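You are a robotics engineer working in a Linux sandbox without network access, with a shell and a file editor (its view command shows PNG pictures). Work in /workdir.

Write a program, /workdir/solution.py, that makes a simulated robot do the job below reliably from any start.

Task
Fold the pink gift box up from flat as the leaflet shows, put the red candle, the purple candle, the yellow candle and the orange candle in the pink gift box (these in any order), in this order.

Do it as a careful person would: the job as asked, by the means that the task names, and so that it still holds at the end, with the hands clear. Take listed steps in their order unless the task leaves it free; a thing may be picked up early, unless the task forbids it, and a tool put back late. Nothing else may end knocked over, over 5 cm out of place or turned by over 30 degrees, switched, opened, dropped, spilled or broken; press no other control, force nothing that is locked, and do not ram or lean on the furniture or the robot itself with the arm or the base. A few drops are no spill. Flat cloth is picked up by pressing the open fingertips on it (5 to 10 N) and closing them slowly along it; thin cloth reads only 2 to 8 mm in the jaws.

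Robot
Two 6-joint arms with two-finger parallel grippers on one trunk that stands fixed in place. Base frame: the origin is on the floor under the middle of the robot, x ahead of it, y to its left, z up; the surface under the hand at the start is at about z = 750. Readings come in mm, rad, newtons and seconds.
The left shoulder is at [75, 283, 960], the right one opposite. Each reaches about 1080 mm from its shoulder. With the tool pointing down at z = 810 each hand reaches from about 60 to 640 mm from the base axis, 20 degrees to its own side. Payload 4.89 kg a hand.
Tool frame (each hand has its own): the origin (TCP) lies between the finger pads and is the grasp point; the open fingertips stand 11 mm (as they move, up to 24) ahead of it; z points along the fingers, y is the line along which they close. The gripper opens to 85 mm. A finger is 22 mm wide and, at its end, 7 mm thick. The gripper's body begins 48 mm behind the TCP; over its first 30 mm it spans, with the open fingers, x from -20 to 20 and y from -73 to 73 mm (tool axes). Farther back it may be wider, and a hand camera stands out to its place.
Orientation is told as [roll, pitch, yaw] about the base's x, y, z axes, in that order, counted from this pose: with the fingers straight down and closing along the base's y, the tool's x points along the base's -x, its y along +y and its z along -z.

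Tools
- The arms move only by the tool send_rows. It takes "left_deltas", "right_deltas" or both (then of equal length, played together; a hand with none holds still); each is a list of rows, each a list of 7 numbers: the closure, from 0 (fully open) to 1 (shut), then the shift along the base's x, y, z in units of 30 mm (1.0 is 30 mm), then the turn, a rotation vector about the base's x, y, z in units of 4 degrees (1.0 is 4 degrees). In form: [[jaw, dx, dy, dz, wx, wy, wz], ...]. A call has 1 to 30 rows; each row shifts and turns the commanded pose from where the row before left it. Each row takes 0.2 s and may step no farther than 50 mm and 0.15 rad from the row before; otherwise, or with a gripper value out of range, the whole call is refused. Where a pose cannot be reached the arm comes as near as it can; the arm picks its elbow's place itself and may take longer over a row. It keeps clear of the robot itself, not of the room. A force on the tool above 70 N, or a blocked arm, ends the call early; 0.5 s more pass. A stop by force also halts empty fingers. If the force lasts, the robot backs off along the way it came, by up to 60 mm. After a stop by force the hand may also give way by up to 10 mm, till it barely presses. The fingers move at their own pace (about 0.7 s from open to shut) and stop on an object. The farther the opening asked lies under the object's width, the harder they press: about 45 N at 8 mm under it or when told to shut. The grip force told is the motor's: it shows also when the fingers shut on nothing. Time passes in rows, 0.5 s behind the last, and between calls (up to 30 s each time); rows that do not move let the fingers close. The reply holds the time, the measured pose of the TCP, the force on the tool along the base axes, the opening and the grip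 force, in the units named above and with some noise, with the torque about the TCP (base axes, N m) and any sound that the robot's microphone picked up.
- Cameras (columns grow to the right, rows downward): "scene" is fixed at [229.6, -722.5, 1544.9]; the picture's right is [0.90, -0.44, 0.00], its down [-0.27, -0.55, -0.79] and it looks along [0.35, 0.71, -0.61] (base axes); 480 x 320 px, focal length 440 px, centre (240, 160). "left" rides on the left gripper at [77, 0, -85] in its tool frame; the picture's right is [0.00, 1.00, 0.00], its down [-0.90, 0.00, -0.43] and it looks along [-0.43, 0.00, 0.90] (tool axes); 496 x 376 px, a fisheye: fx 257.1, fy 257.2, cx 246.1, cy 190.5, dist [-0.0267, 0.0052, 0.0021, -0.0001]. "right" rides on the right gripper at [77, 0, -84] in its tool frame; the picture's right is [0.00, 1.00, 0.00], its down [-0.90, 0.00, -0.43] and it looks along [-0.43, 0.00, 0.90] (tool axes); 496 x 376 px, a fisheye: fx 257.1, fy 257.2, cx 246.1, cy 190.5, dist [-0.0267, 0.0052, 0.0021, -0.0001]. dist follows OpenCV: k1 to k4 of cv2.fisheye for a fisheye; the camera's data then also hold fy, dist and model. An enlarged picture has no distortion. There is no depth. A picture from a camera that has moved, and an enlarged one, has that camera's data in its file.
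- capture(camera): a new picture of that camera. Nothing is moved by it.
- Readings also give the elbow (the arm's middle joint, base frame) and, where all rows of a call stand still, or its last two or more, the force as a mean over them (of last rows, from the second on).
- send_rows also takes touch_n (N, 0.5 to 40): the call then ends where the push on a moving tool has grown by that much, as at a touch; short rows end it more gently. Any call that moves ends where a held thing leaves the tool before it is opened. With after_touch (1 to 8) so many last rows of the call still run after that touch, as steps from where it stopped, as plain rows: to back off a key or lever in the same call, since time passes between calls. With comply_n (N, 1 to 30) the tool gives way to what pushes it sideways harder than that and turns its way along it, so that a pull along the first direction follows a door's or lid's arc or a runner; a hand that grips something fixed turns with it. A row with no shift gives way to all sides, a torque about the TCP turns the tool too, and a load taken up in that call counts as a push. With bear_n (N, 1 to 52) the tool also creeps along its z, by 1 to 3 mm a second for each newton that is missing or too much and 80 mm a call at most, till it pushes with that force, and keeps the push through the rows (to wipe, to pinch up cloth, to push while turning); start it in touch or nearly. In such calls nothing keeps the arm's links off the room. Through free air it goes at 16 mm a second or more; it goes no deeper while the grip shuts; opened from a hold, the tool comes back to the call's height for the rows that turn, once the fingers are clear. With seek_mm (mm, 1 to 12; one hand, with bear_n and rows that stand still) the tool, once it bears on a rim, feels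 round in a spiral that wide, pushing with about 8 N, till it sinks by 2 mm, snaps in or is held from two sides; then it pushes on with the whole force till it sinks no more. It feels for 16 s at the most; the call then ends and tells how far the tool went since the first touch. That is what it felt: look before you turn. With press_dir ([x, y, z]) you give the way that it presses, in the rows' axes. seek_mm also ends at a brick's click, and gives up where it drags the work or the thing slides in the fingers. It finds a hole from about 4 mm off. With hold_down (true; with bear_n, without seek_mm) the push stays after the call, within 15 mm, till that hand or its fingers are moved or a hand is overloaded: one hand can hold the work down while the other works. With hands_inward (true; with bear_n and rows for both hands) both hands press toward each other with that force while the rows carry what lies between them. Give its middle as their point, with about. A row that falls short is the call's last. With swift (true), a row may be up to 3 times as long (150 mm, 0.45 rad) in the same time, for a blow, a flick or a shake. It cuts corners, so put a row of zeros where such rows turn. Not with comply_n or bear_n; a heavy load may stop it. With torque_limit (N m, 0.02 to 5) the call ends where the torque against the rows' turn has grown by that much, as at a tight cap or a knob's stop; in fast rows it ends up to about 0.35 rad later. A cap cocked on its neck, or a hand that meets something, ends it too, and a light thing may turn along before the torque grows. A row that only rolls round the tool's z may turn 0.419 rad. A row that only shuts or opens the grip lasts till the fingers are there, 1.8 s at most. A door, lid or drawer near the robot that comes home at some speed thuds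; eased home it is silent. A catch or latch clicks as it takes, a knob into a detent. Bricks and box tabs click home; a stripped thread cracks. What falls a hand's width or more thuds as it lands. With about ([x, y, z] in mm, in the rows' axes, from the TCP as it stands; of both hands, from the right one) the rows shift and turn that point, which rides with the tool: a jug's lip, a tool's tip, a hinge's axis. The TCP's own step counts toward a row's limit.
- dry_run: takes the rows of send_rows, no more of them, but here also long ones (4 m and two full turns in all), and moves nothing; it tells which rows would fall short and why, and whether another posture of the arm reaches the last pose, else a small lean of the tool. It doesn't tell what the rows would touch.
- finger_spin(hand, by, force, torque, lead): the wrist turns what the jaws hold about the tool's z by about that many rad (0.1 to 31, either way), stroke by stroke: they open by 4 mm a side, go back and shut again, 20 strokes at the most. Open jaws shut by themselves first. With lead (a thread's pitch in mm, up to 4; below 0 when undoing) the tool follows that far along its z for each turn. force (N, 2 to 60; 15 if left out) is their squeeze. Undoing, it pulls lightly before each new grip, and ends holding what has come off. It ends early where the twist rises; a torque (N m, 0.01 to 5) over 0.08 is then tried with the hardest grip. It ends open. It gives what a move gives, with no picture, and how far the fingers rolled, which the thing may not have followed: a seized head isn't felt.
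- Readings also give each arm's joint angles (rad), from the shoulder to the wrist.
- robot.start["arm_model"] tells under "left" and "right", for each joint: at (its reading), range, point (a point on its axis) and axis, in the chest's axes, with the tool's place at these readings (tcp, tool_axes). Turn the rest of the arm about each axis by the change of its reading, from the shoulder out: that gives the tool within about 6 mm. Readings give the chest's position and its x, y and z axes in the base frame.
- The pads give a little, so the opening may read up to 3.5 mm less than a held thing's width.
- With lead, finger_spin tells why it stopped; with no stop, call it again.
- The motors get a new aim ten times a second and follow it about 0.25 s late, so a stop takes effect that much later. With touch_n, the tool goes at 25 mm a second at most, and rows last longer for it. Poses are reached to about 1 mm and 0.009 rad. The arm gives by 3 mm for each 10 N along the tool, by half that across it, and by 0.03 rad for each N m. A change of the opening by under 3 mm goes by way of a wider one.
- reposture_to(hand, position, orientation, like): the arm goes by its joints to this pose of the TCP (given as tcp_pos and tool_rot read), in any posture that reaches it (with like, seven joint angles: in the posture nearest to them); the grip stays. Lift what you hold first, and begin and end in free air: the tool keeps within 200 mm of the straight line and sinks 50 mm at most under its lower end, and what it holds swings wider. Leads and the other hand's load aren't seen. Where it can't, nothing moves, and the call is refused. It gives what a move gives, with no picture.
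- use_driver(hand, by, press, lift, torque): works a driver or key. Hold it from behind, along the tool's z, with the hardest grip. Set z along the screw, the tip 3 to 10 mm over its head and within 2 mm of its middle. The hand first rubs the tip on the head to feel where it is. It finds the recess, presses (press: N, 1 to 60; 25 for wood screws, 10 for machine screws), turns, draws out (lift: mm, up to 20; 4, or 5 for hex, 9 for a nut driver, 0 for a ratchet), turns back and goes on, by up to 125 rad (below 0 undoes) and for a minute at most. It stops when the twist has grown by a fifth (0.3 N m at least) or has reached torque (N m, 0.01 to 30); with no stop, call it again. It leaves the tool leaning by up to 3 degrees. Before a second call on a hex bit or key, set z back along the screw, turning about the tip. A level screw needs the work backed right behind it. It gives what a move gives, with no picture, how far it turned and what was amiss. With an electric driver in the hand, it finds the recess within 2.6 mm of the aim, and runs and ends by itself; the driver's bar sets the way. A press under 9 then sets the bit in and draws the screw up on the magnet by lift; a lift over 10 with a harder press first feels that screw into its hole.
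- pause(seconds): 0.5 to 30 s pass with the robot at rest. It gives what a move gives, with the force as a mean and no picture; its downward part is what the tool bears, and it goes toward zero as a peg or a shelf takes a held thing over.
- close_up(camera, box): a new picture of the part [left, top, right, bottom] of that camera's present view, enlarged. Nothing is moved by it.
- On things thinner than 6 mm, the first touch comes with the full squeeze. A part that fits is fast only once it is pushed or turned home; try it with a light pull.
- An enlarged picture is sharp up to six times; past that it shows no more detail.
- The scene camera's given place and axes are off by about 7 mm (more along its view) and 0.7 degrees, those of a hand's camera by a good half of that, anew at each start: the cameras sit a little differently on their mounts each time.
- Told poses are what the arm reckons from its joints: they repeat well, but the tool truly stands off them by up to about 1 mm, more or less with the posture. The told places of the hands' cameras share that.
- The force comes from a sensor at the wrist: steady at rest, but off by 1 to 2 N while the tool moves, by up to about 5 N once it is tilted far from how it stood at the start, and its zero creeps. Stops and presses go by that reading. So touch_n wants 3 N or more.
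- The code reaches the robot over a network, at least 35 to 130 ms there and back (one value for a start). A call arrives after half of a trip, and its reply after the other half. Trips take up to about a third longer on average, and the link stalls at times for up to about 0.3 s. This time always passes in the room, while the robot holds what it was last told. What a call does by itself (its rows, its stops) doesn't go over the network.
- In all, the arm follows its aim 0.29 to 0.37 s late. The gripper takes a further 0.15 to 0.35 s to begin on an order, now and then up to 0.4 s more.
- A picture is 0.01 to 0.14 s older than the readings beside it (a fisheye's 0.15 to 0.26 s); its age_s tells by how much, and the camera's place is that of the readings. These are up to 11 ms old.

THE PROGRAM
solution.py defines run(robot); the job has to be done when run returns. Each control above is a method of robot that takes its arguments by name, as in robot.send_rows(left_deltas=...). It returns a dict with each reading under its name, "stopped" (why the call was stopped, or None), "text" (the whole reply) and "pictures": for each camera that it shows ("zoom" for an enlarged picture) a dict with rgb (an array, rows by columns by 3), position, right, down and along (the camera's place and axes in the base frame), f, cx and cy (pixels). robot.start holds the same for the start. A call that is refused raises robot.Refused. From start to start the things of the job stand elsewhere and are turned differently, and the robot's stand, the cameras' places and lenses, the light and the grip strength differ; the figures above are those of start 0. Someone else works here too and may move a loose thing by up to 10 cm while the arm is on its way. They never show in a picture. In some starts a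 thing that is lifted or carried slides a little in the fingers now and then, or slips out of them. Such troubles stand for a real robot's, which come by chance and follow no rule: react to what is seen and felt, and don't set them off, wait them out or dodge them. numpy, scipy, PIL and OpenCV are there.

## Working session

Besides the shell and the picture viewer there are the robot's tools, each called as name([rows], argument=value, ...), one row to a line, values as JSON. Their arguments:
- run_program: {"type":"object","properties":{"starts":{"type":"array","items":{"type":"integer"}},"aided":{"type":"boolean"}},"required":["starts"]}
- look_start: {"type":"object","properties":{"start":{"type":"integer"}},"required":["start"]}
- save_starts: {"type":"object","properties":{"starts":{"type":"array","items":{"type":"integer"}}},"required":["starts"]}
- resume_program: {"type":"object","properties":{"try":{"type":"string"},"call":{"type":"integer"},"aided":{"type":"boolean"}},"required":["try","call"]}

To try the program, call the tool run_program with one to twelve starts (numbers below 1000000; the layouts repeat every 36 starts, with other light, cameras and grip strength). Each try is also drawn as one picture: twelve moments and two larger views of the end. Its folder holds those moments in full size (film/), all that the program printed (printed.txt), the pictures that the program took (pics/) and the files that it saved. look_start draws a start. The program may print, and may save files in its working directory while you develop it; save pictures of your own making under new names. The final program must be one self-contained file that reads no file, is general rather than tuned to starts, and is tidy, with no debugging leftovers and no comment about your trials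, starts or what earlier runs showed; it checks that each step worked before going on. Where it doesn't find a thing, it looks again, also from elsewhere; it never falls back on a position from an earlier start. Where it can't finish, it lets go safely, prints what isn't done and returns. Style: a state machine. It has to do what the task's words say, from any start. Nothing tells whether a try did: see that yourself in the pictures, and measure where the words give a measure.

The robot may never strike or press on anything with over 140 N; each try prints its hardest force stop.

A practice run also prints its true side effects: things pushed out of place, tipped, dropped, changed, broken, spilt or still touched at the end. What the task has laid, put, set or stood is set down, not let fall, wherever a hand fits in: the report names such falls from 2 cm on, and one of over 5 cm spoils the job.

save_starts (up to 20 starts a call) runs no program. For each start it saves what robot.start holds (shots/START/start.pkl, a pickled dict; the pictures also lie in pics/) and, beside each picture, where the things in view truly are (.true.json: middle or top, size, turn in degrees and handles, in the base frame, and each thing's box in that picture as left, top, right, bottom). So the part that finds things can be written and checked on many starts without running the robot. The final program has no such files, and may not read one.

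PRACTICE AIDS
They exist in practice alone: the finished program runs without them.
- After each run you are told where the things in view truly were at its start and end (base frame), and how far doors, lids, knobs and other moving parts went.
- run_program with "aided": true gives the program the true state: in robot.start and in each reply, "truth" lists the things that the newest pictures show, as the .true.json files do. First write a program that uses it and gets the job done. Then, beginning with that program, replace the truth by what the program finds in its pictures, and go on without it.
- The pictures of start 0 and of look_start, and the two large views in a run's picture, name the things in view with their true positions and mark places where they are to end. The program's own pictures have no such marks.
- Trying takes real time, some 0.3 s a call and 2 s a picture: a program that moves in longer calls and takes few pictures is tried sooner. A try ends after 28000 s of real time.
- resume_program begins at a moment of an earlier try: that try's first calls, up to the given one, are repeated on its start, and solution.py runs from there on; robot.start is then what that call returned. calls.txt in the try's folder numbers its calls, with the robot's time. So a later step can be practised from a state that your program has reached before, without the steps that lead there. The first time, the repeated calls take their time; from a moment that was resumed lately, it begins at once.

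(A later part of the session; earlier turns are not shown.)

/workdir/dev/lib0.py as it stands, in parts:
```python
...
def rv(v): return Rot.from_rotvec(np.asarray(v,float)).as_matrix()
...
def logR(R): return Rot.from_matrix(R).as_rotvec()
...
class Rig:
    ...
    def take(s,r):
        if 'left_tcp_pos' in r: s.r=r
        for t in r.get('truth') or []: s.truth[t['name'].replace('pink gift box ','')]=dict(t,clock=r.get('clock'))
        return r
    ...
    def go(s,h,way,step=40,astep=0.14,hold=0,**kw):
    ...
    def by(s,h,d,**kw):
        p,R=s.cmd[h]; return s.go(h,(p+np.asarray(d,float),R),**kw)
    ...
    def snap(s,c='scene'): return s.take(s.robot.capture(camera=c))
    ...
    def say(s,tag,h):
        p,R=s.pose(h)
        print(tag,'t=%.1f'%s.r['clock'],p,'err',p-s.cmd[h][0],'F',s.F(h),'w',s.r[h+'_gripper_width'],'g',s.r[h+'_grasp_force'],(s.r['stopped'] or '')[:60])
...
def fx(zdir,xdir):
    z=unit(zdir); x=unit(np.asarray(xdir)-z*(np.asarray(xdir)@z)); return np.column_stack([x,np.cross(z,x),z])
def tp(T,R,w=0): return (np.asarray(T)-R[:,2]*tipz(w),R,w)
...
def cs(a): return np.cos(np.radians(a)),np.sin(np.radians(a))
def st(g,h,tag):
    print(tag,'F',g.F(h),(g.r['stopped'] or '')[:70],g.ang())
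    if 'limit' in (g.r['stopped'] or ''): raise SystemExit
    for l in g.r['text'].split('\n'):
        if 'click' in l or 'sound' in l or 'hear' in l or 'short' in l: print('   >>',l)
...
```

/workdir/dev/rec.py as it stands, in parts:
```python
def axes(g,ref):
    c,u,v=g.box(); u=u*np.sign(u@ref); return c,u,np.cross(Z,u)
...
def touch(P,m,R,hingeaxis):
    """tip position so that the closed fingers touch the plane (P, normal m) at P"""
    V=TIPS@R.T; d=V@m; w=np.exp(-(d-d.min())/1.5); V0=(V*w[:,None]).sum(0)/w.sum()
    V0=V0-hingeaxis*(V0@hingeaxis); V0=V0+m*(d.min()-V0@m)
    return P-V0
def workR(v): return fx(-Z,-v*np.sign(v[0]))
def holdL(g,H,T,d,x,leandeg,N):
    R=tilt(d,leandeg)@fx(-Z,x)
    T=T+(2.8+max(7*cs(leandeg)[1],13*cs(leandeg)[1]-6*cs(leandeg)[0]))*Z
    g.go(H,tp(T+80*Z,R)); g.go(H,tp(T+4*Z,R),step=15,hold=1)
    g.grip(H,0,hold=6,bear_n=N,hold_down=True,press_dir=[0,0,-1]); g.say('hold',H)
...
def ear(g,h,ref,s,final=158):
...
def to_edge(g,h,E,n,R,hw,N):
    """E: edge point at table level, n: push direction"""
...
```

```bash
cd /workdir; cat dev/e9.py; echo ------; cat dev/e11.py; echo -----; cat dev/top.py; cat dev/mont.py; cat dev/pr.sh; cat shots/3/pics/*scene.true.json | head -c 6000
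```

```text
def run(robot):
    g=Rig(robot); h='left'; H='right'; ref=np.array([0,1.,0]); c,u,v=axes(g,ref)
    s=np.sign(v[0])
    holdL(g,H,c-45*u,-u,-s*v,35,40); g.snap('right')
    wall(g,h,ref,s,-15,45)
    g.snap('right')
    g.by(h,40*Z)
    g.go(h,tp(c+70*u-s*120*v+130*Z,fx(-Z,u)))
    wall(g,h,ref,-s,-15,45)
    g.snap('right')
    g.go(h,tp(c+120*u+120*Z,workR(v))); g.snap('left')
    ear(g,h,ref,s); ear(g,h,ref,-s)
    g.snap('right'); g.snap('left')
    flap(g,h,ref); flap2(g,h,ref)
------
def run(robot):
    g=Rig(robot); g.jaw={'left':1,'right':1}; g.snap('right'); g.snap('left'); h='left'; H='right'; ref=np.array([0,1.,0]); c,u,v=axes(g,ref)
    R=fx(-Z,u); o=c+98.3*u; L=112.
    to_edge(g,h,o+111.2*u,-u,R,11,6.5)
    p=g.cmd[h][0]; r0=108.5
    def at(a): 
        r=np.interp(a,[0,10,26,45,60,80,95,110,122],[r0,r0-1.5,102,98,95,92,88,82,72]); return p+(r*cs(a)[0]-r0)*u+r*cs(a)[1]*Z
    for k,a0 in enumerate(range(2,122,15)):
        g.go(h,[(at(a),R) for a in range(a0,a0+15,3)]); st(g,h,'a%d'%(a0+12))
        if k>1: g.snap('right')
-----
import numpy as np,pickle,cv2,sys
def project(pic,P):
    d=P-pic['position']; x,y,z=d@pic['right'],d@pic['down'],d@pic['along']
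    if pic.get('model')=='fisheye':
        r=np.hypot(x,y)+1e-9; t=np.arctan2(r,z); k=pic['dist']; td=t*(1+k[0]*t**2+k[1]*t**4+k[2]*t**6+k[3]*t**8)
        return pic['cx']+pic['f']*td*x/r,pic['cy']+pic['fy']*td*y/r
    z=np.maximum(z,1e-3)
    return pic['cx']+pic['f']*x/z,pic['cy']+pic['f']*y/z
if __name__=='__main__':
  out=[]
  for s in map(int,sys.argv[1:]):
    st=pickle.load(open(f'/workdir/shots/{s}/start.pkl','rb'))
    X,Y=np.meshgrid(np.arange(1400,-50,-2.5),np.arange(900,-1100,-2.5),indexing='ij')
    P=np.stack([X,Y,X*0+750],-1); pic=st['pictures']['scene']; u,v=project(pic,P)
    im=cv2.remap(pic['rgb'],u.astype('f'),v.astype('f'),cv2.INTER_LINEAR)
    px=lambda x,y:(int((900-y)/2.5),int((1400-x)/2.5))
    for x in range(0,1400,200): cv2.line(im,px(x,900),px(x,-1100),(0,255,0),1); cv2.putText(im,str(x),px(x,900),0,.4,(255,255,0))
    for y in range(-1000,900,200): cv2.line(im,px(0,y),px(1400,y),(0,255,0),1); cv2.putText(im,str(y),px(1370,y),0,.4,(255,255,0))
    for y in (420,-420): cv2.circle(im,px(60,y),5,(255,0,0),-1); cv2.circle(im,px(60,y),int(900/2.5),(255,0,0),1)
    out.append(im)
  W=np.vstack([np.hstack(out[i:i+2]) for i in range(0,len(out),2)])
  cv2.imwrite('/tmp/a.png',W[...,::-1])
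import sys,glob
from PIL import Image,ImageDraw
# usage: mont.py cols scale files...
cols=int(sys.argv[1]); sc=float(sys.argv[2]); fs=sys.argv[3:]
ims=[Image.open(f).convert('RGB') for f in fs]
w=int(max(i.size[0] for i in ims)*sc); h=int(max(i.size[1] for i in ims)*sc)
W=Image.new('RGB',(w*min(cols,len(ims)),h*((len(ims)+cols-1)//cols)))
for i,im in enumerate(ims):
    im=im.resize((int(im.size[0]*sc),int(im.size[1]*sc)),Image.LANCZOS); ImageDraw.Draw(im).text((3,3),fs[i].split('/')[-1][:-4],fill='yellow')
    W.paste(im,(w*(i%cols),h*(i//cols)))
W.save('/tmp/a.png')
#!/bin/bash
# print the last run's output
d=$(ls -d /workdir/runs/* | tail -1); cut -c1-${2:-200} $d/printed.txt | head -${1:-60}
{"time_s": 0.0, "things": [{"name": "pink gift box", "centre": [496.0, 197.0, 751.0], "size": [196.0, 133.0, 3.0], "yaw": -110.0, "tilt": 0, "foot_top_z": [750.0, 753.0], "box": [204, 147, 263, 197]}, {"name": "red candle", "centre": [525.0, 496.0, 769.0], "size": [48.0, 48.0, 39.0], "yaw": -157.0, "tilt": 0, "foot_top_z": [750.0, 789.0], "box": [215, 102, 230, 118]}, {"name": "pink gift box inside", "top": [500.0, 195.0, 753.0], "size": [152.0, 106.0], "yaw": -110.0}, {"name": "purple candle", "centre": [725.0, 350.0, 769.0], "size": [48.0, 48.0, 39.0], "yaw": 96.0, "tilt": 0, "foot_top_z": [750.0, 789.0], "box": [288, 116, 305, 133]}, {"name": "yellow candle", "centre": [408.0, -153.0, 769.0], "size": [48.0, 48.0, 39.0], "yaw": 86.0, "tilt": 0, "foot_top_z": [750.0, 789.0], "box": [222, 270, 248, 303]}, {"name": "orange candle", "centre": [556.0, -116.0, 769.0], "size": [48.0, 48.0, 39.0], "yaw": -178.0, "tilt": 0, "foot_top_z": [750.0, 789.0], "box": [291, 240, 317, 269]}, {"name": "pink gift box left front ear", "centre": [451.0, 345.0, 751.0], "handles": [[463.0, 367.0, 751.0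]], "moves": "turns", "axis": [0.94, -0.34, 0.0], "pivot": [439.0, 317.0, 751.0], "now": 0.0, "shut_open": [90.0, 0.0], "box": [198, 135, 218, 148]}, {"name": "pink gift box left outer wall", "centre": [538.0, 314.0, 751.0], "moves": "turns", "axis": [0.94, -0.34, 0.0], "pivot": [529.0, 289.0, 751.0], "now": 0.0, "shut_open": [90.0, 0.0], "box": [216, 137, 264, 150]}, {"name": "pink gift box left wall top", "centre": [548.0, 342.0, 751.0], "moves": "turns", "axis": [0.94, -0.34, 0.0], "pivot": [547.0, 339.0, 751.0], "now": 0.0, "shut_open": [90.0, 0.0], "box": [220, 136, 263, 139]}, {"name": "pink gift box left inner wall", "centre": [558.0, 370.0, 751.0], "handles": [[564.0, 387.0, 751.0]], "moves": "turns", "axis": [0.94, -0.34, 0.0], "pivot": [549.0, 346.0, 751.0], "now": 0.0, "shut_open": [90.0, 0.0], "box": [220, 127, 263, 138]}, {"name": "pink gift box front wall", "centre": [408.0, 228.0, 751.0], "moves": "turns", "axis": [0.34, 0.94, 0.0], "pivot": [433.0, 219.0, 751.0], "now": 0.0, "shut_open": [90.0, 0.0], "box": [183, 147, 216, 193]}, {"name": "pink gift box right back ear", "centre": [541.0, 49.0, 751.0], "handles": [[528.0, 26.0, 751.0]], "moves": "turns", "axis": [-0.94, 0.34, 0.0], "pivot": [552.0, 76.0, 751.0], "now": 0.0, "shut_open": [90.0, 0.0], "box": [260, 196, 281, 216]}, {"name": "pink gift box right inner wall", "centre": [434.0, 23.0, 751.0], "handles": [[428.0, 6.0, 751.0]], "moves": "turns", "axis": [-0.94, 0.34, 0.0], "pivot": [443.0, 48.0, 751.0], "now": 0.0, "shut_open": [90.0, 0.0], "box": [199, 210, 257, 232]}, {"name": "pink gift box right wall top", "centre": [444.0, 51.0, 751.0], "moves": "turns", "axis": [-0.94, 0.34, 0.0], "pivot": [445.0, 54.0, 751.0], "now": 0.0, "shut_open": [90.0, 0.0], "box": [202, 209, 257, 214]}, {"name": "pink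 gift box right outer wall", "centre": [454.0, 79.0, 751.0], "moves": "turns", "axis": [-0.94, 0.34, 0.0], "pivot": [463.0, 104.0, 751.0], "now": 0.0, "shut_open": [90.0, 0.0], "box": [200, 193, 260, 213]}, {"name": "pink gift box left back ear", "centre": [624.0, 283.0, 751.0], "handles": [[629.0, 308.0, 751.0]], "moves": "turns", "axis": [0.94, -0.34, 0.0], "pivot": [616.0, 255.0, 751.0], "now": 0.0, "shut_open": [90.0, 0.0], "box": [264, 138, 281, 151]}]}
```

```bash
cd /workdir; ls runs/026_start3 runs/026_start3/pics | head -60; cat runs/026_start3/printed.txt | cut -c1-250; ls start0/pics pics
```

```text
runs/026_start3:
calls.txt
film
film.png
pics
printed.txt
solution.py

runs/026_start3/pics:
091_right.json
091_right.png
092_left.json
092_left.png
103_right.json
103_right.png
105_right.json
105_right.png
107_right.json
107_right.png
109_right.json
109_right.png
111_right.json
111_right.png
114_right.json
114_right.png
table 0.0 [-1.  -1.4  2.8]
  f 4.4 at -0.0 z 0.0
  f 6.4 at 0.1 z 0.0
a14 F [2.3 9.2 0.7]  box [498.0, 197.0, 751.0] -110.0 t0 | bw=76.7 fw=77.5 lbe=87 lfe=86.3? liw=10.5 low=3.4 lwt=10.8
a29 F [1.1 3.6 1.1]  box [498.0, 197.0, 751.0] -110.0 t0 | bw=76.7 fw=77.5 lbe=87 lfe=86.3? liw=16 low=4.7 lwt=29.1
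a44 F [-0.9  0.6 -0.3]  box [498.0, 197.0, 751.0] -110.0 t0 | bw=76.7 fw=77.5 lbe=87 lfe=86.3? lwt=7.6
a59 F [ 0.4  0.2 -0.6]  box [498.0, 197.0, 751.0] -110.0 t0 | bw=76.7 fw=77.5 lbe=87 lfe=86.3 lwt=7.6
a74 F [-0.1  0.7 -0.5]  box [498.0, 197.0, 751.0] -110.0 t0 | bw=76.7 fw=77.5 lbe=87 lfe=86.3 lwt=7.6
a89 F [-0.1  0.8 -0.3]  box [498.0, 197.0, 751.0] -110.0 t0 | bw=76.7 fw=77.5 lbe=87 lfe=86.3 lwt=7.6
a104 F [ 0.5  0.5 -0.7]  box [498.0, 197.0, 751.0] -110.0 t0 | bw=76.7 fw=77.5 lbe=87 lfe=86.3 lwt=7.6
a119 F [ 0.5  0.3 -0.5]  box [498.0, 197.0, 751.0] -110.0 t0 | bw=76.7 fw=77.5 lbe=87 lfe=86.3 lwt=7.6
pics:

start0/pics:
000_left.json
000_left.png
000_right.json
000_right.png
000_scene.json
000_scene.png
```

View /workdir/start0/pics/000_scene.png

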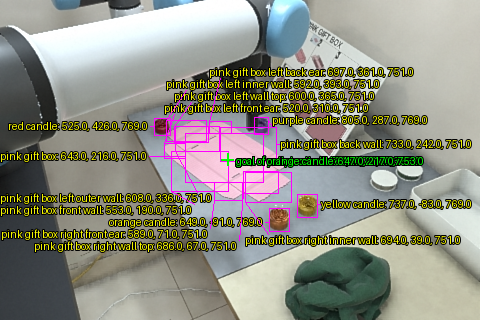

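```bash
cd /workdir; python3 dev/mont.py 2 1.3 runs/026_start3/pics/091_right.png runs/026_start3/pics/092_left.png runs/026_start3/pics/103_right.png runs/026_start3/pics/114_right.png; ls runs/026_start3/film
```

```text
00_132s.png
01_132s.png
02_140s.png
03_140s.png
04_140s.png
05_149s.png
06_149s.png
07_158s.png
08_158s.png
09_158s.png
10_158s.png
11_158s.png
```

View /tmp/a.png

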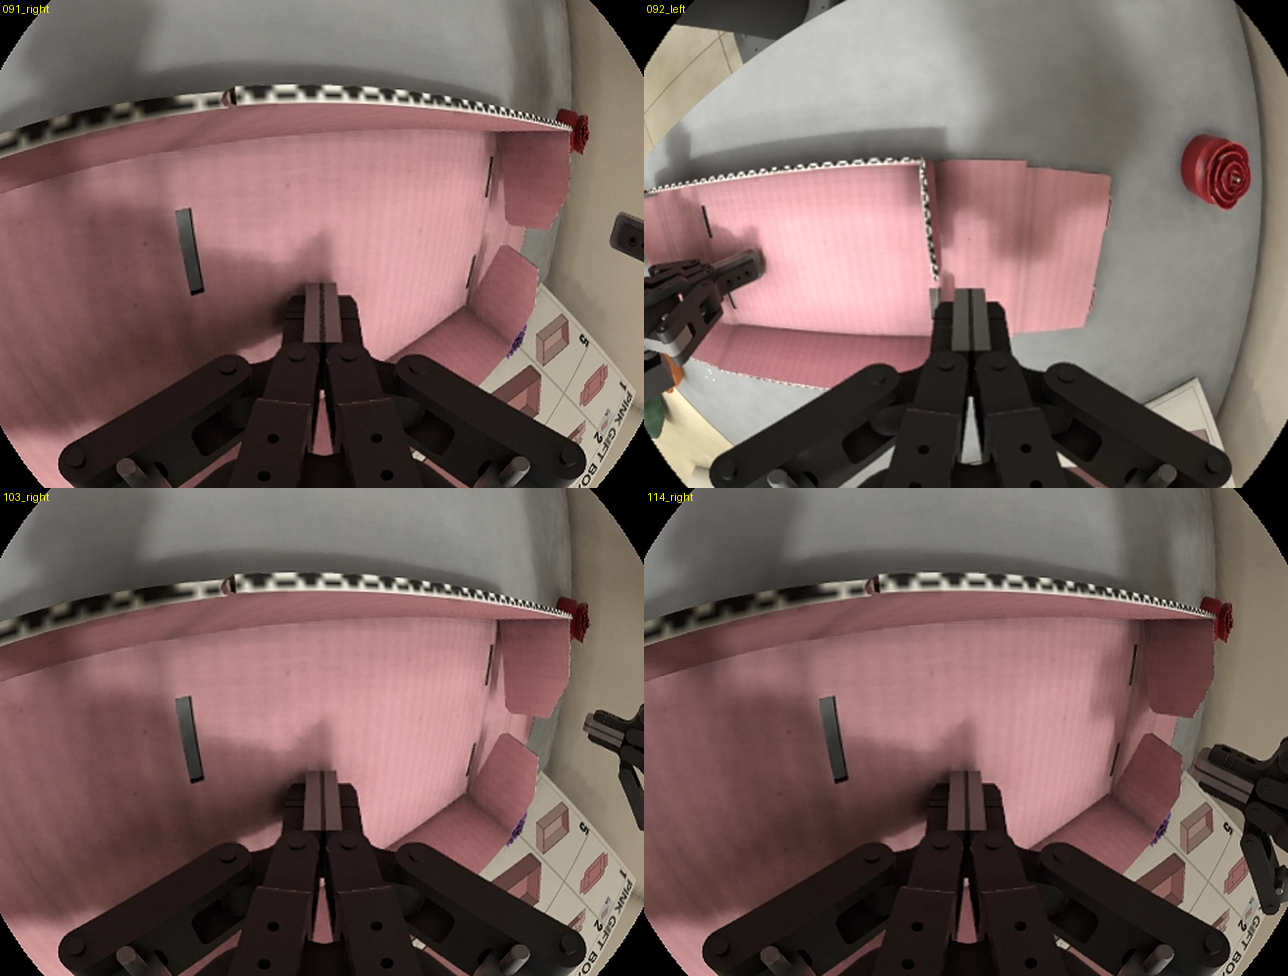

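```bash
cd /workdir; cat > dev/e13.py <<'EOF'
def run(robot):
    g=Rig(robot); g.jaw={'left':1,'right':1}; g.snap('right'); g.snap('left'); h='left'; H='right'; ref=np.array([0,1.,0]); c,u,v=axes(g,ref)
    R=fx(-Z,u); o=c+98.3*u
    to_edge(g,h,o+111.2*u,-u,R,11,6.5)
    p=g.cmd[h][0]; x0=108.7
    P=lambda x,z:(p+(x-x0)*u+z*Z,R)
    arc=lambda f:P(x0-54.8+54.8*cs(f)[0]-f/50,54.8*cs(f)[1])
    for rng in (range(2,17,3),range(20,33,4),range(36,53,4)):
        g.go(h,[arc(f) for f in rng]); st(g,h,'f%d'%rng[-1])
    for x,z in ((76,41),(64,36),(55,36),(45,42),(33,46),(20,46),(8,44),(2,42)):
        g.go(h,P(x,z),step=4); st(g,h,'p%d,%d'%(x,z))
        if x in(64,33,2): g.snap('right')
EOF
cat dev/lib0.py dev/rec.py dev/e13.py > solution.py
```

```text
(no output)
```

resume_program(try="022_start3", call=68, aided=true)

```text
start 3: the program ran to its end; ended at 159 s after 21 calls; force stops 0; side effects: gift box is still touched; gift box left inner is still touched; picture: runs/027_start3/film.png
truly, at the start (base frame, mm): pink gift box middle [496.0, 197.0, 751.0], turned -110.0 degrees; red candle middle [525.0, 496.0, 769.0], turned -157.0 degrees; pink gift box inside top [500.0, 195.0, 753.0], turned -110.0 degrees; purple candle middle [725.0, 350.0, 769.0], turned 96.0 degrees; yellow candle middle [408.0, -153.0, 769.0], turned 86.0 degrees; orange candle middle [556.0, -116.0, 769.0], turned -178.0 degrees; pink gift box left front ear middle [451.0, 345.0, 751.0], turned to 0.0 degrees (shut 90.0, open 0.0); pink gift box left outer wall middle [538.0, 314.0, 751.0], turned to 0.0 degrees (shut 90.0, open 0.0); pink gift box left wall top middle [548.0, 342.0, 751.0], turned to 0.0 degrees (shut 90.0, open 0.0); pink gift box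 left inner wall middle [558.0, 370.0, 751.0], turned to 0.0 degrees (shut 90.0, open 0.0); pink gift box front wall middle [408.0, 228.0, 751.0], turned to 0.0 degrees (shut 90.0, open 0.0); pink gift box right back ear middle [541.0, 49.0, 751.0], turned to 0.0 degrees (shut 90.0, open 0.0); pink gift box right inner wall middle [434.0, 23.0, 751.0], turned to 0.0 degrees (shut 90.0, open 0.0); pink gift box right wall top middle [444.0, 51.0, 751.0], turned to 0.0 degrees (shut 90.0, open 0.0); pink gift box right outer wall middle [454.0, 79.0, 751.0], turned to 0.0 degrees (shut 90.0, open 0.0); pink gift box left back ear middle [624.0, 283.0, 751.0], turned to 0.0 degrees (shut 90.0, open 0.0)
truly, at the end (base frame, mm): pink gift box middle [498.0, 197.0, 751.0], turned -110.0 degrees; red candle middle [525.0, 496.0, 769.0], turned -157.0 degrees; pink gift box inside top [502.0, 195.0, 753.0], turned -110.0 degrees; purple candle middle [725.0, 350.0, 769.0], turned 96.0 degrees; yellow candle middle [408.0, -153.0, 769.0], turned 86.0 degrees; orange candle middle [556.0, -116.0, 769.0], turned -178.0 degrees; pink gift box left inner wall middle [544.0, 325.0, 777.0], turned to 120.9 degrees (shut 90.0, open 0.0); pink gift box left back ear middle [572.0, 273.0, 783.0], turned to 87.0 degrees (shut 90.0, open 0.0); pink gift box left front ear middle [490.0, 303.0, 783.0], turned to 86.3 degrees (shut 90.0, open 0.0); pink gift box left outer wall middle [540.0, 314.0, 755.0], turned to 7.3 degrees (shut 90.0, open 0.0); pink gift box right outer wall middle [456.0, 79.0, 752.0], turned to 0.1 degrees (shut 90.0, open 0.0); pink gift box left wall top middle [550.0, 342.0, 760.0], turned to 14.8 degrees (shut 90.0, open 0.0); pink gift box front wall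 middle [430.0, 221.0, 778.0], turned to 77.5 degrees (shut 90.0, open 0.0); pink gift box back wall middle [566.0, 172.0, 777.0], turned to 76.7 degrees (shut 90.0, open 0.0); pink gift box right front ear middle [388.0, 104.0, 776.0], turned to -0.7 degrees (shut 90.0, open 0.0); pink gift box right back ear middle [524.0, 55.0, 776.0], turned to -0.6 degrees (shut 90.0, open 0.0)
truly, parts that move: pink gift box left front ear turns from 90 (shut) to 0 (open) degrees: 0 at the start, 0 to 86.3 on the way, 86.3 at the end; pink gift box left outer wall turns from 90 (shut) to 0 (open) degrees: 0 at the start, 0 to 23 on the way, 7.3 at the end; pink gift box left wall top turns from 90 (shut) to 0 (open) degrees: 0 at the start, 0 to 19.7 on the way, 14.8 at the end; pink gift box left inner wall turns from 90 (shut) to 0 (open) degrees: 0 at the start, 0 to 120.9 on the way, 120.9 at the end; pink gift box front wall turns from 90 (shut) to 0 (open) degrees: 0 at the start, 0 to 77.5 on the way, 77.5 at the end; pink gift box right back ear turns from 90 (shut) to 0 (open) degrees: 0 at the start, -0.6 to 0 on the way, -0.6 at the end; pink gift box right inner wall turns from 90 (shut) to 0 (open) degrees: 0 at the start, 0 to 0 on the way, -0 at the end; pink gift box right wall top turns from 90 (shut) to 0 (open) degrees: 0 at the start, 0 to 0 on the way, -0 at the end
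table 0.0 [-1.  -1.4  2.8]
  f 4.4 at -0.0 z 0.0
  f 6.4 at 0.1 z 0.0
f14 F [ 2.5  7.6 -0.7]  box [498.0, 197.0, 751.0] -110.0 t0 | bw=76.7 fw=77.5 lbe=87? lfe=86.3? liw=3.3 low=3.3 lwt=3.7
f32 F [1.6 8.6 1.8]  box [498.0, 197.0, 751.0] -110.0 t0 | bw=76.7 fw=77.5 lbe=87 lfe=86.3? liw=15.2 lwt=17
f52 F [0.8 6.9 4. ]  box [498.0, 197.0, 751.0] -110.0 t0 | bw=76.7 fw=77.5 lbe=87 lfe=86.3? liw=36.6 lwt=19.7
p76,41 F [1.3 2.8 0.7]  box [498.0, 197.0, 751.0] -110.0 t0 | bw=76.7 fw=77.5 lbe=87 lfe=86.3? liw=49 low=5.3 lwt=17.3
p64,36 F [0.4 1.6 0.3]  box [498.0, 197.0, 751.0] -110.0 t0 | bw=76.7 fw=77.5 lbe=87 lfe=86.3 liw=58.6 low=8.4 lwt=18.5
p55,36 F [1.  4.7 1. ]  box [498.0, 197.0, 751.0] -110.0 t0 | bw=76.7 fw=77.5 lbe=87 lfe=86.3 liw=67.8 low=9.6 lwt=19.6
p45,42 F [1.3 4.1 0.4]  box [498.0, 197.0, 751.0] -110.0 t0 | bw=76.7 fw=77.5 lbe=87 lfe=86.3 liw=81.8 low=17 lwt=19.6
p33,46 F [0.5 3.  0.4]  box [498.0, 197.0, 751.0] -110.0 t0 | bw=76.7 fw=77.5 lbe=87 lfe=86.3 liw=95.6 low=23 lwt=19.7
p20,46 F [0.1 1.8 0. ]  box [498.0, 197.0, 751.0] -110.0 t0 | bw=76.7 fw=77.5 lbe=87 lfe=86.3 liw=112.3 low=16.3 lwt=17.5
p8,44 F [-0.1  0.4  0.8]  box [498.0, 197.0, 751.0] -110.0 t0 | bw=76.7 fw=77.5 lbe=87 lfe=86.3 liw=118.4 low=7.5 lwt=15.2
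p2,42 F [-0.1  1.3  0.6]  box [498.0, 197.0, 751.0] -110.0 t0 | bw=76.7 fw=77.5 lbe=87 lfe=86.3 liw=120.9 low=7.3 lwt=14.8
```

```bash
cd /workdir; cat > dev/e13.py <<'EOF'
def run(robot):
    g=Rig(robot); g.jaw={'left':1,'right':1}; g.snap('right'); g.snap('left'); h='left'; H='right'; ref=np.array([0,1.,0]); c,u,v=axes(g,ref)
    R=fx(-Z,u); o=c+98.3*u
    to_edge(g,h,o+111.2*u,-u,R,11,6.5)
    p=g.cmd[h][0]; x0=108.7
    P=lambda x,z:(p+(x-x0)*u+z*Z,R)
    arc=lambda f:P(x0-54.8+54.8*cs(f)[0]-f/50,54.8*cs(f)[1])
    g.go(h,[arc(f) for f in list(range(2,17,3))+list(range(20,49,4))]); st(g,h,'f48')
    g.go(h,[P(88,38),P(87,32)],step=3); st(g,h,'down')
    # edge at (87,46), tip 14 below
    r=98.4; a0=28
    for k in range(0,36,12):
        g.go(h,[P(r*cs(a0+a)[0],r*cs(a0+a)[1]-14) for a in range(k+4,k+13,4)]); st(g,h,'rot%d'%(k+12))
    g.snap('right')
    x,z=r*cs(a0+36)[0],r*cs(a0+36)[1]-14; r=np.hypot(x,z); a0=np.degrees(np.arctan2(z,x))-36
    for k in range(36,96,12):
        g.go(h,[P(r*cs(a0+a)[0],r*cs(a0+a)[1]) for a in range(k+4,k+13,4)]); st(g,h,'rot%d'%(k+12))
        if k in (60,84): g.snap('right')
EOF
cat dev/lib0.py dev/rec.py dev/e13.py > solution.py
```

```text
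(no output)
```

resume_program(try="022_start3", call=68, aided=true)

```text
start 3: the program ran to its end; ended at 159 s after 20 calls; force stops 0; side effects: gift box is still touched; gift box left inner is still touched; picture: runs/028_start3/film.png
truly, at the start (base frame, mm): pink gift box middle [496.0, 197.0, 751.0], turned -110.0 degrees; red candle middle [525.0, 496.0, 769.0], turned -157.0 degrees; pink gift box inside top [500.0, 195.0, 753.0], turned -110.0 degrees; purple candle middle [725.0, 350.0, 769.0], turned 96.0 degrees; yellow candle middle [408.0, -153.0, 769.0], turned 86.0 degrees; orange candle middle [556.0, -116.0, 769.0], turned -178.0 degrees; pink gift box left front ear middle [451.0, 345.0, 751.0], turned to 0.0 degrees (shut 90.0, open 0.0); pink gift box left outer wall middle [538.0, 314.0, 751.0], turned to 0.0 degrees (shut 90.0, open 0.0); pink gift box left wall top middle [548.0, 342.0, 751.0], turned to 0.0 degrees (shut 90.0, open 0.0); pink gift box left inner wall middle [558.0, 370.0, 751.0], turned to 0.0 degrees (shut 90.0, open 0.0); pink gift box front wall middle [408.0, 228.0, 751.0], turned to 0.0 degrees (shut 90.0, open 0.0); pink gift box right back ear middle [541.0, 49.0, 751.0], turned to 0.0 degrees (shut 90.0, open 0.0); pink gift box right inner wall middle [434.0, 23.0, 751.0], turned to 0.0 degrees (shut 90.0, open 0.0); pink gift box right wall top middle [444.0, 51.0, 751.0], turned to 0.0 degrees (shut 90.0, open 0.0); pink gift box right outer wall middle [454.0, 79.0, 751.0], turned to 0.0 degrees (shut 90.0, open 0.0); pink gift box left back ear middle [624.0, 283.0, 751.0], turned to 0.0 degrees (shut 90.0, open 0.0)
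truly, at the end (base frame, mm): pink gift box middle [498.0, 197.0, 751.0], turned -110.0 degrees; red candle middle [525.0, 496.0, 769.0], turned -157.0 degrees; pink gift box inside top [502.0, 196.0, 753.0], turned -110.0 degrees; purple candle middle [725.0, 350.0, 769.0], turned 96.0 degrees; yellow candle middle [408.0, -153.0, 769.0], turned 86.0 degrees; orange candle middle [556.0, -116.0, 769.0], turned -178.0 degrees; pink gift box left inner wall middle [521.0, 260.0, 819.0], turned to 40.3 degrees (shut 90.0, open 0.0); pink gift box left wall top middle [529.0, 284.0, 807.0], turned to 25.5 degrees (shut 90.0, open 0.0); pink gift box right outer wall middle [456.0, 79.0, 752.0], turned to 0.1 degrees (shut 90.0, open 0.0); pink gift box left outer wall middle [531.0, 288.0, 778.0], turned to 94.1 degrees (shut 90.0, open 0.0); pink gift box left back ear middle [569.0, 263.0, 783.0], turned to 107.1 degrees (shut 90.0, open 0.0); pink gift box left front ear middle [485.0, 292.0, 782.0], turned to 109.1 degrees (shut 90.0, open 0.0); pink gift box front wall middle [430.0, 221.0, 778.0], turned to 77.4 degrees (shut 90.0, open 0.0); pink gift box back wall middle [566.0, 172.0, 777.0], turned to 76.6 degrees (shut 90.0, open 0.0); pink gift box right front ear middle [388.0, 104.0, 776.0], turned to -0.7 degrees (shut 90.0, open 0.0); pink gift box right back ear middle [524.0, 55.0, 776.0], turned to -0.6 degrees (shut 90.0, open 0.0)
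truly, parts that move: pink gift box left front ear turns from 90 (shut) to 0 (open) degrees: 0 at the start, 0 to 109.1 on the way, 109.1 at the end; pink gift box left outer wall turns from 90 (shut) to 0 (open) degrees: 0 at the start, 0 to 94.1 on the way, 94.1 at the end; pink gift box left wall top turns from 90 (shut) to 0 (open) degrees: 0 at the start, 0 to 25.5 on the way, 25.5 at the end; pink gift box left inner wall turns from 90 (shut) to 0 (open) degrees: 0 at the start, 0 to 40.3 on the way, 40.3 at the end; pink gift box front wall turns from 90 (shut) to 0 (open) degrees: 0 at the start, 0 to 77.5 on the way, 77.4 at the end; pink gift box right back ear turns from 90 (shut) to 0 (open) degrees: 0 at the start, -0.6 to 0 on the way, -0.6 at the end; pink gift box right inner wall turns from 90 (shut) to 0 (open) degrees: 0 at the start, 0 to 0 on the way, -0 at the end; pink gift box right wall top turns from 90 (shut) to 0 (open) degrees: 0 at the start, 0 to 0 on the way, -0 at the end
table 0.0 [-1.  -1.4  2.8]
  f 4.2 at -0.0 z 0.0
  f 6.4 at 0.1 z 0.0
f48 F [1.  7.  4.2]  box [498.0, 197.0, 751.0] -110.0 t0 | bw=76.7 fw=77.5 lbe=87 lfe=86.3? liw=34.5 lwt=17.6
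down F [0.4 3.7 1.1]  box [498.0, 197.0, 751.0] -110.0 t0 | bw=76.7 fw=77.5 lbe=87 lfe=86.3? liw=37.3 low=3.1 lwt=17.1
rot12 F [ 1.8  3.1 -0.3]  box [498.0, 197.0, 751.0] -110.0 t0 | bw=76.7 fw=77.5 lbe=87 lfe=86.3? liw=38.2 low=14.5 lwt=18.1
rot24 F [0.9 1.3 0.1]  box [498.0, 197.0, 751.0] -110.0 t0 | bw=76.7 fw=77.5 lbe=87 lfe=86.3? liw=37.6 low=26.5 lwt=18
rot36 F [1.8 2.1 0.6]  box [498.0, 197.0, 751.0] -110.0 t0 | bw=76.7 fw=77.5 lbe=87 lfe=86.3 liw=36.8 low=40 lwt=17.9
rot48 F [1.4 2.2 0.9]  box [498.0, 197.0, 751.0] -110.0 t0 | bw=76.7 fw=77.5 lbe=87 lfe=86.3 liw=35.5 low=53.2 lwt=17.5
rot60 F [-0.3  2.1  1.3]  box [498.0, 197.0, 751.0] -110.0 t0 | bw=76.7 fw=77.5 lbe=87 lfe=86.3 liw=32.9 low=67.2 lwt=16
rot72 F [-0.1  1.7  0.7]  box [498.0, 197.0, 751.0] -110.0 t0 | bw=76.7 fw=77.5 lbe=87.1 lfe=87.2 liw=30.3 low=81.3 lwt=14.5
rot84 F [0.5 2.5 0.3]  box [498.0, 197.0, 751.0] -110.0 t0 | bw=76.7 fw=77.4 lbe=101.8 lfe=102.6 liw=29.8 low=92.9 lwt=15.1
rot96 F [0.4 2.3 1.4]  box [498.0, 197.0, 751.0] -110.0 t0 | bw=76.6 fw=77.4 lbe=107.1 lfe=109.1 liw=40 low=94.1 lwt=25.3
```

```bash
cd /workdir; ls runs/028_start3/pics runs/028_start3/film; python3 dev/mont.py 2 1.3 $(ls runs/028_start3/pics/*right.png | tail -3) runs/028_start3/film/11*.png
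```

```text
runs/028_start3/film:
00_132s.png
01_132s.png
02_140s.png
03_140s.png
04_140s.png
05_149s.png
06_149s.png
07_158s.png
08_158s.png
09_158s.png
10_159s.png
11_159s.png

runs/028_start3/pics:
091_right.json
091_right.png
092_left.json
092_left.png
105_right.json
105_right.png
109_right.json
109_right.png
113_right.json
113_right.png
```

View /tmp/a.png

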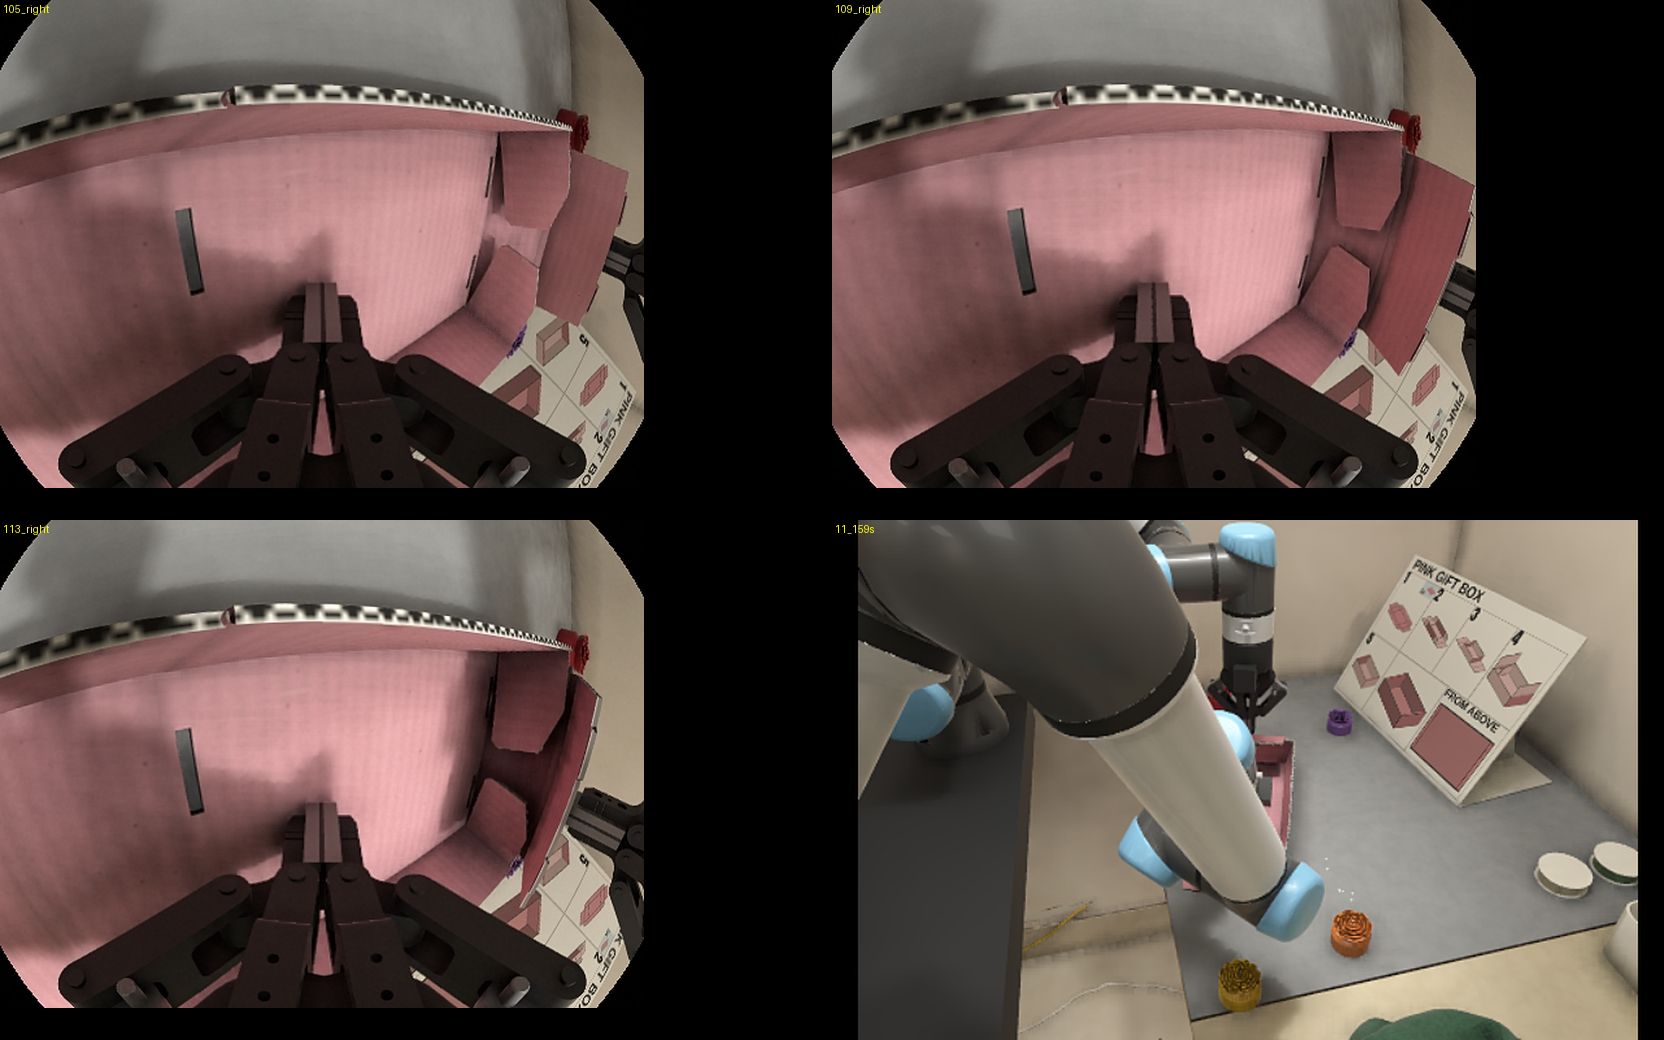

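```bash
cd /workdir; cat >> dev/rec.py <<'EOF'

def wall2(g,h,ref,s,du,du2,final=160,N=14,wait=6):
    c,u,v=axes(g,ref); n=-s*v; o=c-66.5*n+du*u+1.4*Z
    R=fx(-Z,n*np.sign(-n[0]))
    to_edge(g,h,o-53.4*n-1.4*Z,n,R,11,N)
    p=g.cmd[h][0]; r0=53.4-N/2.7
    P=lambda x,z:(p-(x-r0)*n+z*Z,R)
    arc=lambda f:P(r0-53.4+53.4*cs(f)[0]+f/25,53.4*cs(f)[1])
    for rng in (range(2,17,3),range(20,33,4),range(36,53,4)):
        g.go(h,[arc(f) for f in rng]); st(g,h,'f%d'%rng[-1])
    g.go(h,[P(30,36),P(26,32),P(14,34),P(1,36)],step=4); st(g,h,'up')
    g.by(h,-12*n); g.by(h,(du2-du)*u); o=o+(du2-du)*u
    at=lambda a,r: o-r*cs(a)[0]*n+r*cs(a)[1]*Z
    m=lambda a:-cs(a)[1]*n-cs(a)[0]*Z
    pt=lambda a,r=40:touch(at(a,r)+1.4*m(a),m(a),R,u)
    g.go(h,[tp(pt(a),R) for a in list(range(80,final,6))+[final]],step=6,hold=2); st(g,h,'over')
    g.take(g.robot.pause(seconds=wait)); st(g,h,'wait')
    g.go(h,[tp(pt(a)+2*m(a),R) for a in range(final,70,-15)],step=12); g.by(h,50*Z); st(g,h,'done')
def flap3(g,h,ref):
    c,u,v=axes(g,ref)
    R=fx(-Z,u); o=c+98.3*u
    g.go(h,tp(o+110*u+110*Z,R))
    to_edge(g,h,o+111.2*u,-u,R,11,6.5)
    p=g.cmd[h][0]; x0=108.7
    P=lambda x,z:(p+(x-x0)*u+z*Z,R)
    arc=lambda f:P(x0-54.8+54.8*cs(f)[0]-f/50,54.8*cs(f)[1])
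    g.go(h,[arc(f) for f in list(range(2,17,3))+list(range(20,49,4))]); st(g,h,'f48')
    g.go(h,[P(88,38),P(87,32)],step=3); st(g,h,'down')
    r=98.4; a0=28
    g.go(h,[P(r*cs(a0+a)[0],r*cs(a0+a)[1]-14) for a in range(4,37,4)]); st(g,h,'rot36')
    x,z=r*cs(a0+36)[0],r*cs(a0+36)[1]-14
    R2=workR(v); ax=logR(R2@R.T)
    g.go(h,[tp(o+(x+11*cs(a)[0]+13*cs(a)[1])*u+z*Z,rv(ax*a/90)@R) for a in range(6,91,6)]); st(g,h,'turned')
    Q=lambda x,z,w:tp(o+(x+w/2)*u+z*Z,R2,w)     # x: the inner finger's pad
    x+=13
    g.go(h,[Q(x,z,w) for w in range(4,41,4)]); st(g,h,'opened'); g.snap('right')
    g.go(h,[Q(40,78,40),Q(24,82,40),Q(8,83,40),Q(-8,80,40),Q(-20,72,40)],step=5); st(g,h,'up'); g.snap('right')
    g.go(h,[Q(-26,62,40),Q(-27,54,40)],step=3); st(g,h,'flat'); g.snap('right')
def close(g,h,ref):
    c,u,v=axes(g,ref); o=c+98.3*u; R2=workR(v)
    Q=lambda x,z,w:tp(o+(x+w/2)*u+z*Z,R2,w)
    g.go(h,[Q(-27,44,36),Q(-27,36,32)],step=3); st(g,h,'d36'); g.snap('right')
    g.go(h,[Q(-25,26,28),Q(-22,18,25)],step=3); st(g,h,'d18'); g.snap('right')
    for w in (20,16,12,8):
        g.go(h,Q(-3.4-w/2-(w-8)/3,18,w),hold=2); st(g,h,'w%d'%w); g.say('',h)
    g.go(h,Q(-3.4-12,18,24),hold=2); g.by(h,70*Z,step=15); st(g,h,'end'); print(g.r['text'][:300]); g.snap('right'); g.snap('left')
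EOF
cat > dev/e14.py <<'EOF'
def run(robot):
    g=Rig(robot); h='left'; H='right'; ref=np.array([0,1.,0]); c,u,v=axes(g,ref)
    s=np.sign(v[0])
    holdL(g,H,c-40*u,-u,-s*v,27,40); g.snap('right')
    wall2(g,h,ref,s,0,50)
    g.snap('right')
    g.by(h,40*Z)
    g.go(h,tp(c+70*u-s*120*v+130*Z,workR(v)))
    wall2(g,h,ref,-s,0,50)
    g.snap('right')
    g.go(h,tp(c+120*u+120*Z,workR(v))); g.snap('left')
    ear(g,h,ref,s); ear(g,h,ref,-s)
    g.snap('right'); g.snap('left')
    flap3(g,h,ref); close(g,h,ref)
EOF
cat dev/lib0.py dev/rec.py dev/e14.py > solution.py
```

```text
(no output)
```

run_program(starts=[3], aided=true)

```text
start 3: the program ran to its end; ended at 165 s after 90 calls; force stops 0; side effects: gift box is still touched; picture: runs/029_start3/film.png
truly, at the start (base frame, mm): pink gift box middle [496.0, 197.0, 751.0], turned -110.0 degrees; red candle middle [525.0, 496.0, 769.0], turned -157.0 degrees; pink gift box inside top [500.0, 195.0, 753.0], turned -110.0 degrees; purple candle middle [725.0, 350.0, 769.0], turned 96.0 degrees; yellow candle middle [408.0, -153.0, 769.0], turned 86.0 degrees; orange candle middle [556.0, -116.0, 769.0], turned -178.0 degrees; pink gift box left front ear middle [451.0, 345.0, 751.0], turned to 0.0 degrees (shut 90.0, open 0.0); pink gift box left outer wall middle [538.0, 314.0, 751.0], turned to 0.0 degrees (shut 90.0, open 0.0); pink gift box left wall top middle [548.0, 342.0, 751.0], turned to 0.0 degrees (shut 90.0, open 0.0); pink gift box left inner wall middle [558.0, 370.0, 751.0], turned to 0.0 degrees (shut 90.0, open 0.0); pink gift box front wall middle [408.0, 228.0, 751.0], turned to 0.0 degrees (shut 90.0, open 0.0); pink gift box right back ear middle [541.0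, 49.0, 751.0], turned to 0.0 degrees (shut 90.0, open 0.0); pink gift box right inner wall middle [434.0, 23.0, 751.0], turned to 0.0 degrees (shut 90.0, open 0.0); pink gift box right wall top middle [444.0, 51.0, 751.0], turned to 0.0 degrees (shut 90.0, open 0.0); pink gift box right outer wall middle [454.0, 79.0, 751.0], turned to 0.0 degrees (shut 90.0, open 0.0); pink gift box left back ear middle [624.0, 283.0, 751.0], turned to 0.0 degrees (shut 90.0, open 0.0)
truly, at the end (base frame, mm): pink gift box middle [498.0, 198.0, 751.0], turned -110.0 degrees; red candle middle [525.0, 496.0, 769.0], turned -157.0 degrees; pink gift box inside top [502.0, 197.0, 753.0], turned -110.0 degrees; purple candle middle [725.0, 350.0, 769.0], turned 96.0 degrees; yellow candle middle [408.0, -153.0, 769.0], turned 86.0 degrees; orange candle middle [556.0, -116.0, 769.0], turned -178.0 degrees; pink gift box right outer wall middle [456.0, 80.0, 752.0], turned to 0.1 degrees (shut 90.0, open 0.0); pink gift box right wall top middle [446.0, 52.0, 752.0], turned to -0.0 degrees (shut 90.0, open 0.0); pink gift box front wall middle [410.0, 229.0, 753.0], turned to 3.0 degrees (shut 90.0, open 0.0); pink gift box back wall middle [586.0, 167.0, 753.0], turned to 2.9 degrees (shut 90.0, open 0.0); pink gift box left outer wall middle [540.0, 316.0, 751.0], turned to 0.0 degrees (shut 90.0, open 0.0); pink gift box right front ear middle [370.0, 112.0, 753.0], turned to 0.0 degrees (shut 90.0, open 0.0); pink gift box right back ear middle [543.0, 50.0, 753.0], turned to 0.0 degrees (shut 90.0, open 0.0); pink gift box left wall top middle [550.0, 344.0, 752.0], turned to 7.5 degrees (shut 90.0, open 0.0); pink gift box left inner wall middle [559.0, 370.0, 762.0], turned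 to 14.4 degrees (shut 90.0, open 0.0); pink gift box right inner wall middle [436.0, 25.0, 752.0], turned to -0.0 degrees (shut 90.0, open 0.0)
truly, parts that move: pink gift box left front ear turns from 90 (shut) to 0 (open) degrees: 0 at the start, 0 to 0 on the way, -0 at the end; pink gift box left outer wall turns from 90 (shut) to 0 (open) degrees: 0 at the start, -0.2 to 0.4 on the way, 0 at the end; pink gift box left wall top turns from 90 (shut) to 0 (open) degrees: 0 at the start, 0 to 26.4 on the way, 7.5 at the end; pink gift box left inner wall turns from 90 (shut) to 0 (open) degrees: 0 at the start, 0 to 24.4 on the way, 14.4 at the end; pink gift box front wall turns from 90 (shut) to 0 (open) degrees: 0 at the start, 0 to 12.2 on the way, 3 at the end; pink gift box right back ear turns from 90 (shut) to 0 (open) degrees: 0 at the start, 0 to 0 on the way, 0 at the end; pink gift box right inner wall turns from 90 (shut) to 0 (open) degrees: 0 at the start, 0 to 0 on the way, -0 at the end; pink gift box right wall top turns from 90 (shut) to 0 (open) degrees: 0 at the start, 0 to 0 on the way, -0 at the end
.0, 198.0, 751.0] -109.0 t0 | bw=2.9 fw=2.9
ear28 F [-0.8  0.2 -0.8]  box [498.0, 198.0, 751.0] -109.0 t0 | bw=2.9 fw=2.9
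ear64 F [-0.1 -0.2 -0.5]  box [498.0, 198.0, 751.0] -109.0 t0 | bw=2.9 fw=2.9
ear100 F [-0.4  0.4 -0.4]  box [498.0, 198.0, 751.0] -109.0 t0 | bw=2.9 fw=2.9
earover F [ 0.3  0.5 -0.4]  box [498.0, 198.0, 751.0] -109.0 t0 | bw=2.9 fw=2.9
wait F [-0.1  0.7 -0.6]  box [498.0, 198.0, 751.0] -109.0 t0 | bw=2.9 fw=2.9
eardone F [ 0.2 -0.1 -0.7]  box [498.0, 198.0, 751.0] -109.0 t0 | bw=2.9 fw=2.9
table 0.7 [-0.6  0.4  0. ]
  f 4.4 at -0.3 z 1.7
  f 6.4 at -0.3 z 1.7
f48 F [1.1 5.8 2.4]  box [498.0, 198.0, 751.0] -109.0 t0 | bw=2.9 fw=3 liw=22.4 lwt=26.4
down F [ 1.1 17.8 15.7]  box [498.0, 198.0, 751.0] -110.0 t0 | bw=2.9 fw=3 liw=24.4 lwt=21.8
rot36 F [-0.4  0.2  0.2]  box [498.0, 198.0, 751.0] -110.0 t0 | bw=2.9 fw=3 liw=14.4 lwt=7.5
turned F [-0.5  0.4 -0.5]  box [498.0, 198.0, 751.0] -110.0 t0 | bw=2.9 fw=3 liw=14.4 lwt=7.5
opened F [-0.7  0.4  0.2]  box [498.0, 198.0, 751.0] -110.0 t0 | bw=2.9 fw=3 liw=14.4 lwt=7.5
up F [-0.2  1.2 -0.1]  box [498.0, 198.0, 751.0] -110.0 t0 | bw=2.9 fw=3 liw=14.4 lwt=7.5
flat F [ 0.4  0.  -0.6]  box [498.0, 198.0, 751.0] -110.0 t0 | bw=2.9 fw=3 liw=14.4 lwt=7.5
d36 F [ 0.3  0.  -0.2]  box [498.0, 198.0, 751.0] -110.0 t0 | bw=2.9 fw=3 liw=14.4 lwt=7.5
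d18 F [-0.4  0.2 -1. ]  box [498.0, 198.0, 751.0] -110.0 t0 | bw=2.9 fw=3 liw=14.4 lwt=7.5
w20 F [-0.3 -0.2 -0.2]  box [498.0, 198.0, 751.0] -110.0 t0 | bw=2.9 fw=3 liw=14.4 lwt=7.5
 t=157.6 [528.4 284.2 793.3] err [-0.7  0.8  1. ] F [-0.3 -0.2 -0.2] w 19.6 g 0.0 
w16 F [-0.5  0.2 -0.9]  box [498.0, 198.0, 751.0] -110.0 t0 | bw=2.9 fw=3 liw=14.4 lwt=7.5
 t=158.8 [529.  285.4 793.9] err [-0.5  0.7  1.4] F [-0.5  0.2 -0.9] w 15.6 g 0.0 
w12 F [-0.5  0.7 -0.5]  box [498.0, 198.0, 751.0] -110.0 t0 | bw=2.9 fw=3 liw=14.4 lwt=7.5
 t=160.1 [529.5 287.  793.8] err [-0.5  1.1  1.3] F [-0.5  0.7 -0.5] w 11.6 g 0.1 
w8 F [-0.7  0.2 -0.7]  box [498.0, 198.0, 751.0] -110.0 t0 | bw=2.9 fw=3 liw=14.4 lwt=7.5
 t=161.9 [530.1 288.3 794.1] err [-0.4  1.1  1.6] F [-0.7  0.2 -0.7] w 7.6 g 0.0 
end F [ 0.3  0.6 -0.7]  box [498.0, 198.0, 751.0] -110.0 t0 | bw=2.9 fw=3 liw=14.4 lwt=7.5
clock: 165.2
left_tcp_pos: [529.7, 287.8, 863.6]
left_tool_rot: [0.004, -0.002, -0.351]
left_ft_force: [0.3, 0.6, -0.7]
left_moment: [-0.08, 0.03, -0.01]
left_gripper_width: 23.6
left_grasp_force: 0.1
left_joint angles: [-0.003, 0.204, 0.0, 2.131, 2.337, 1.573, -0.354]
left_elbow: [145.9, 413.0, 137
```

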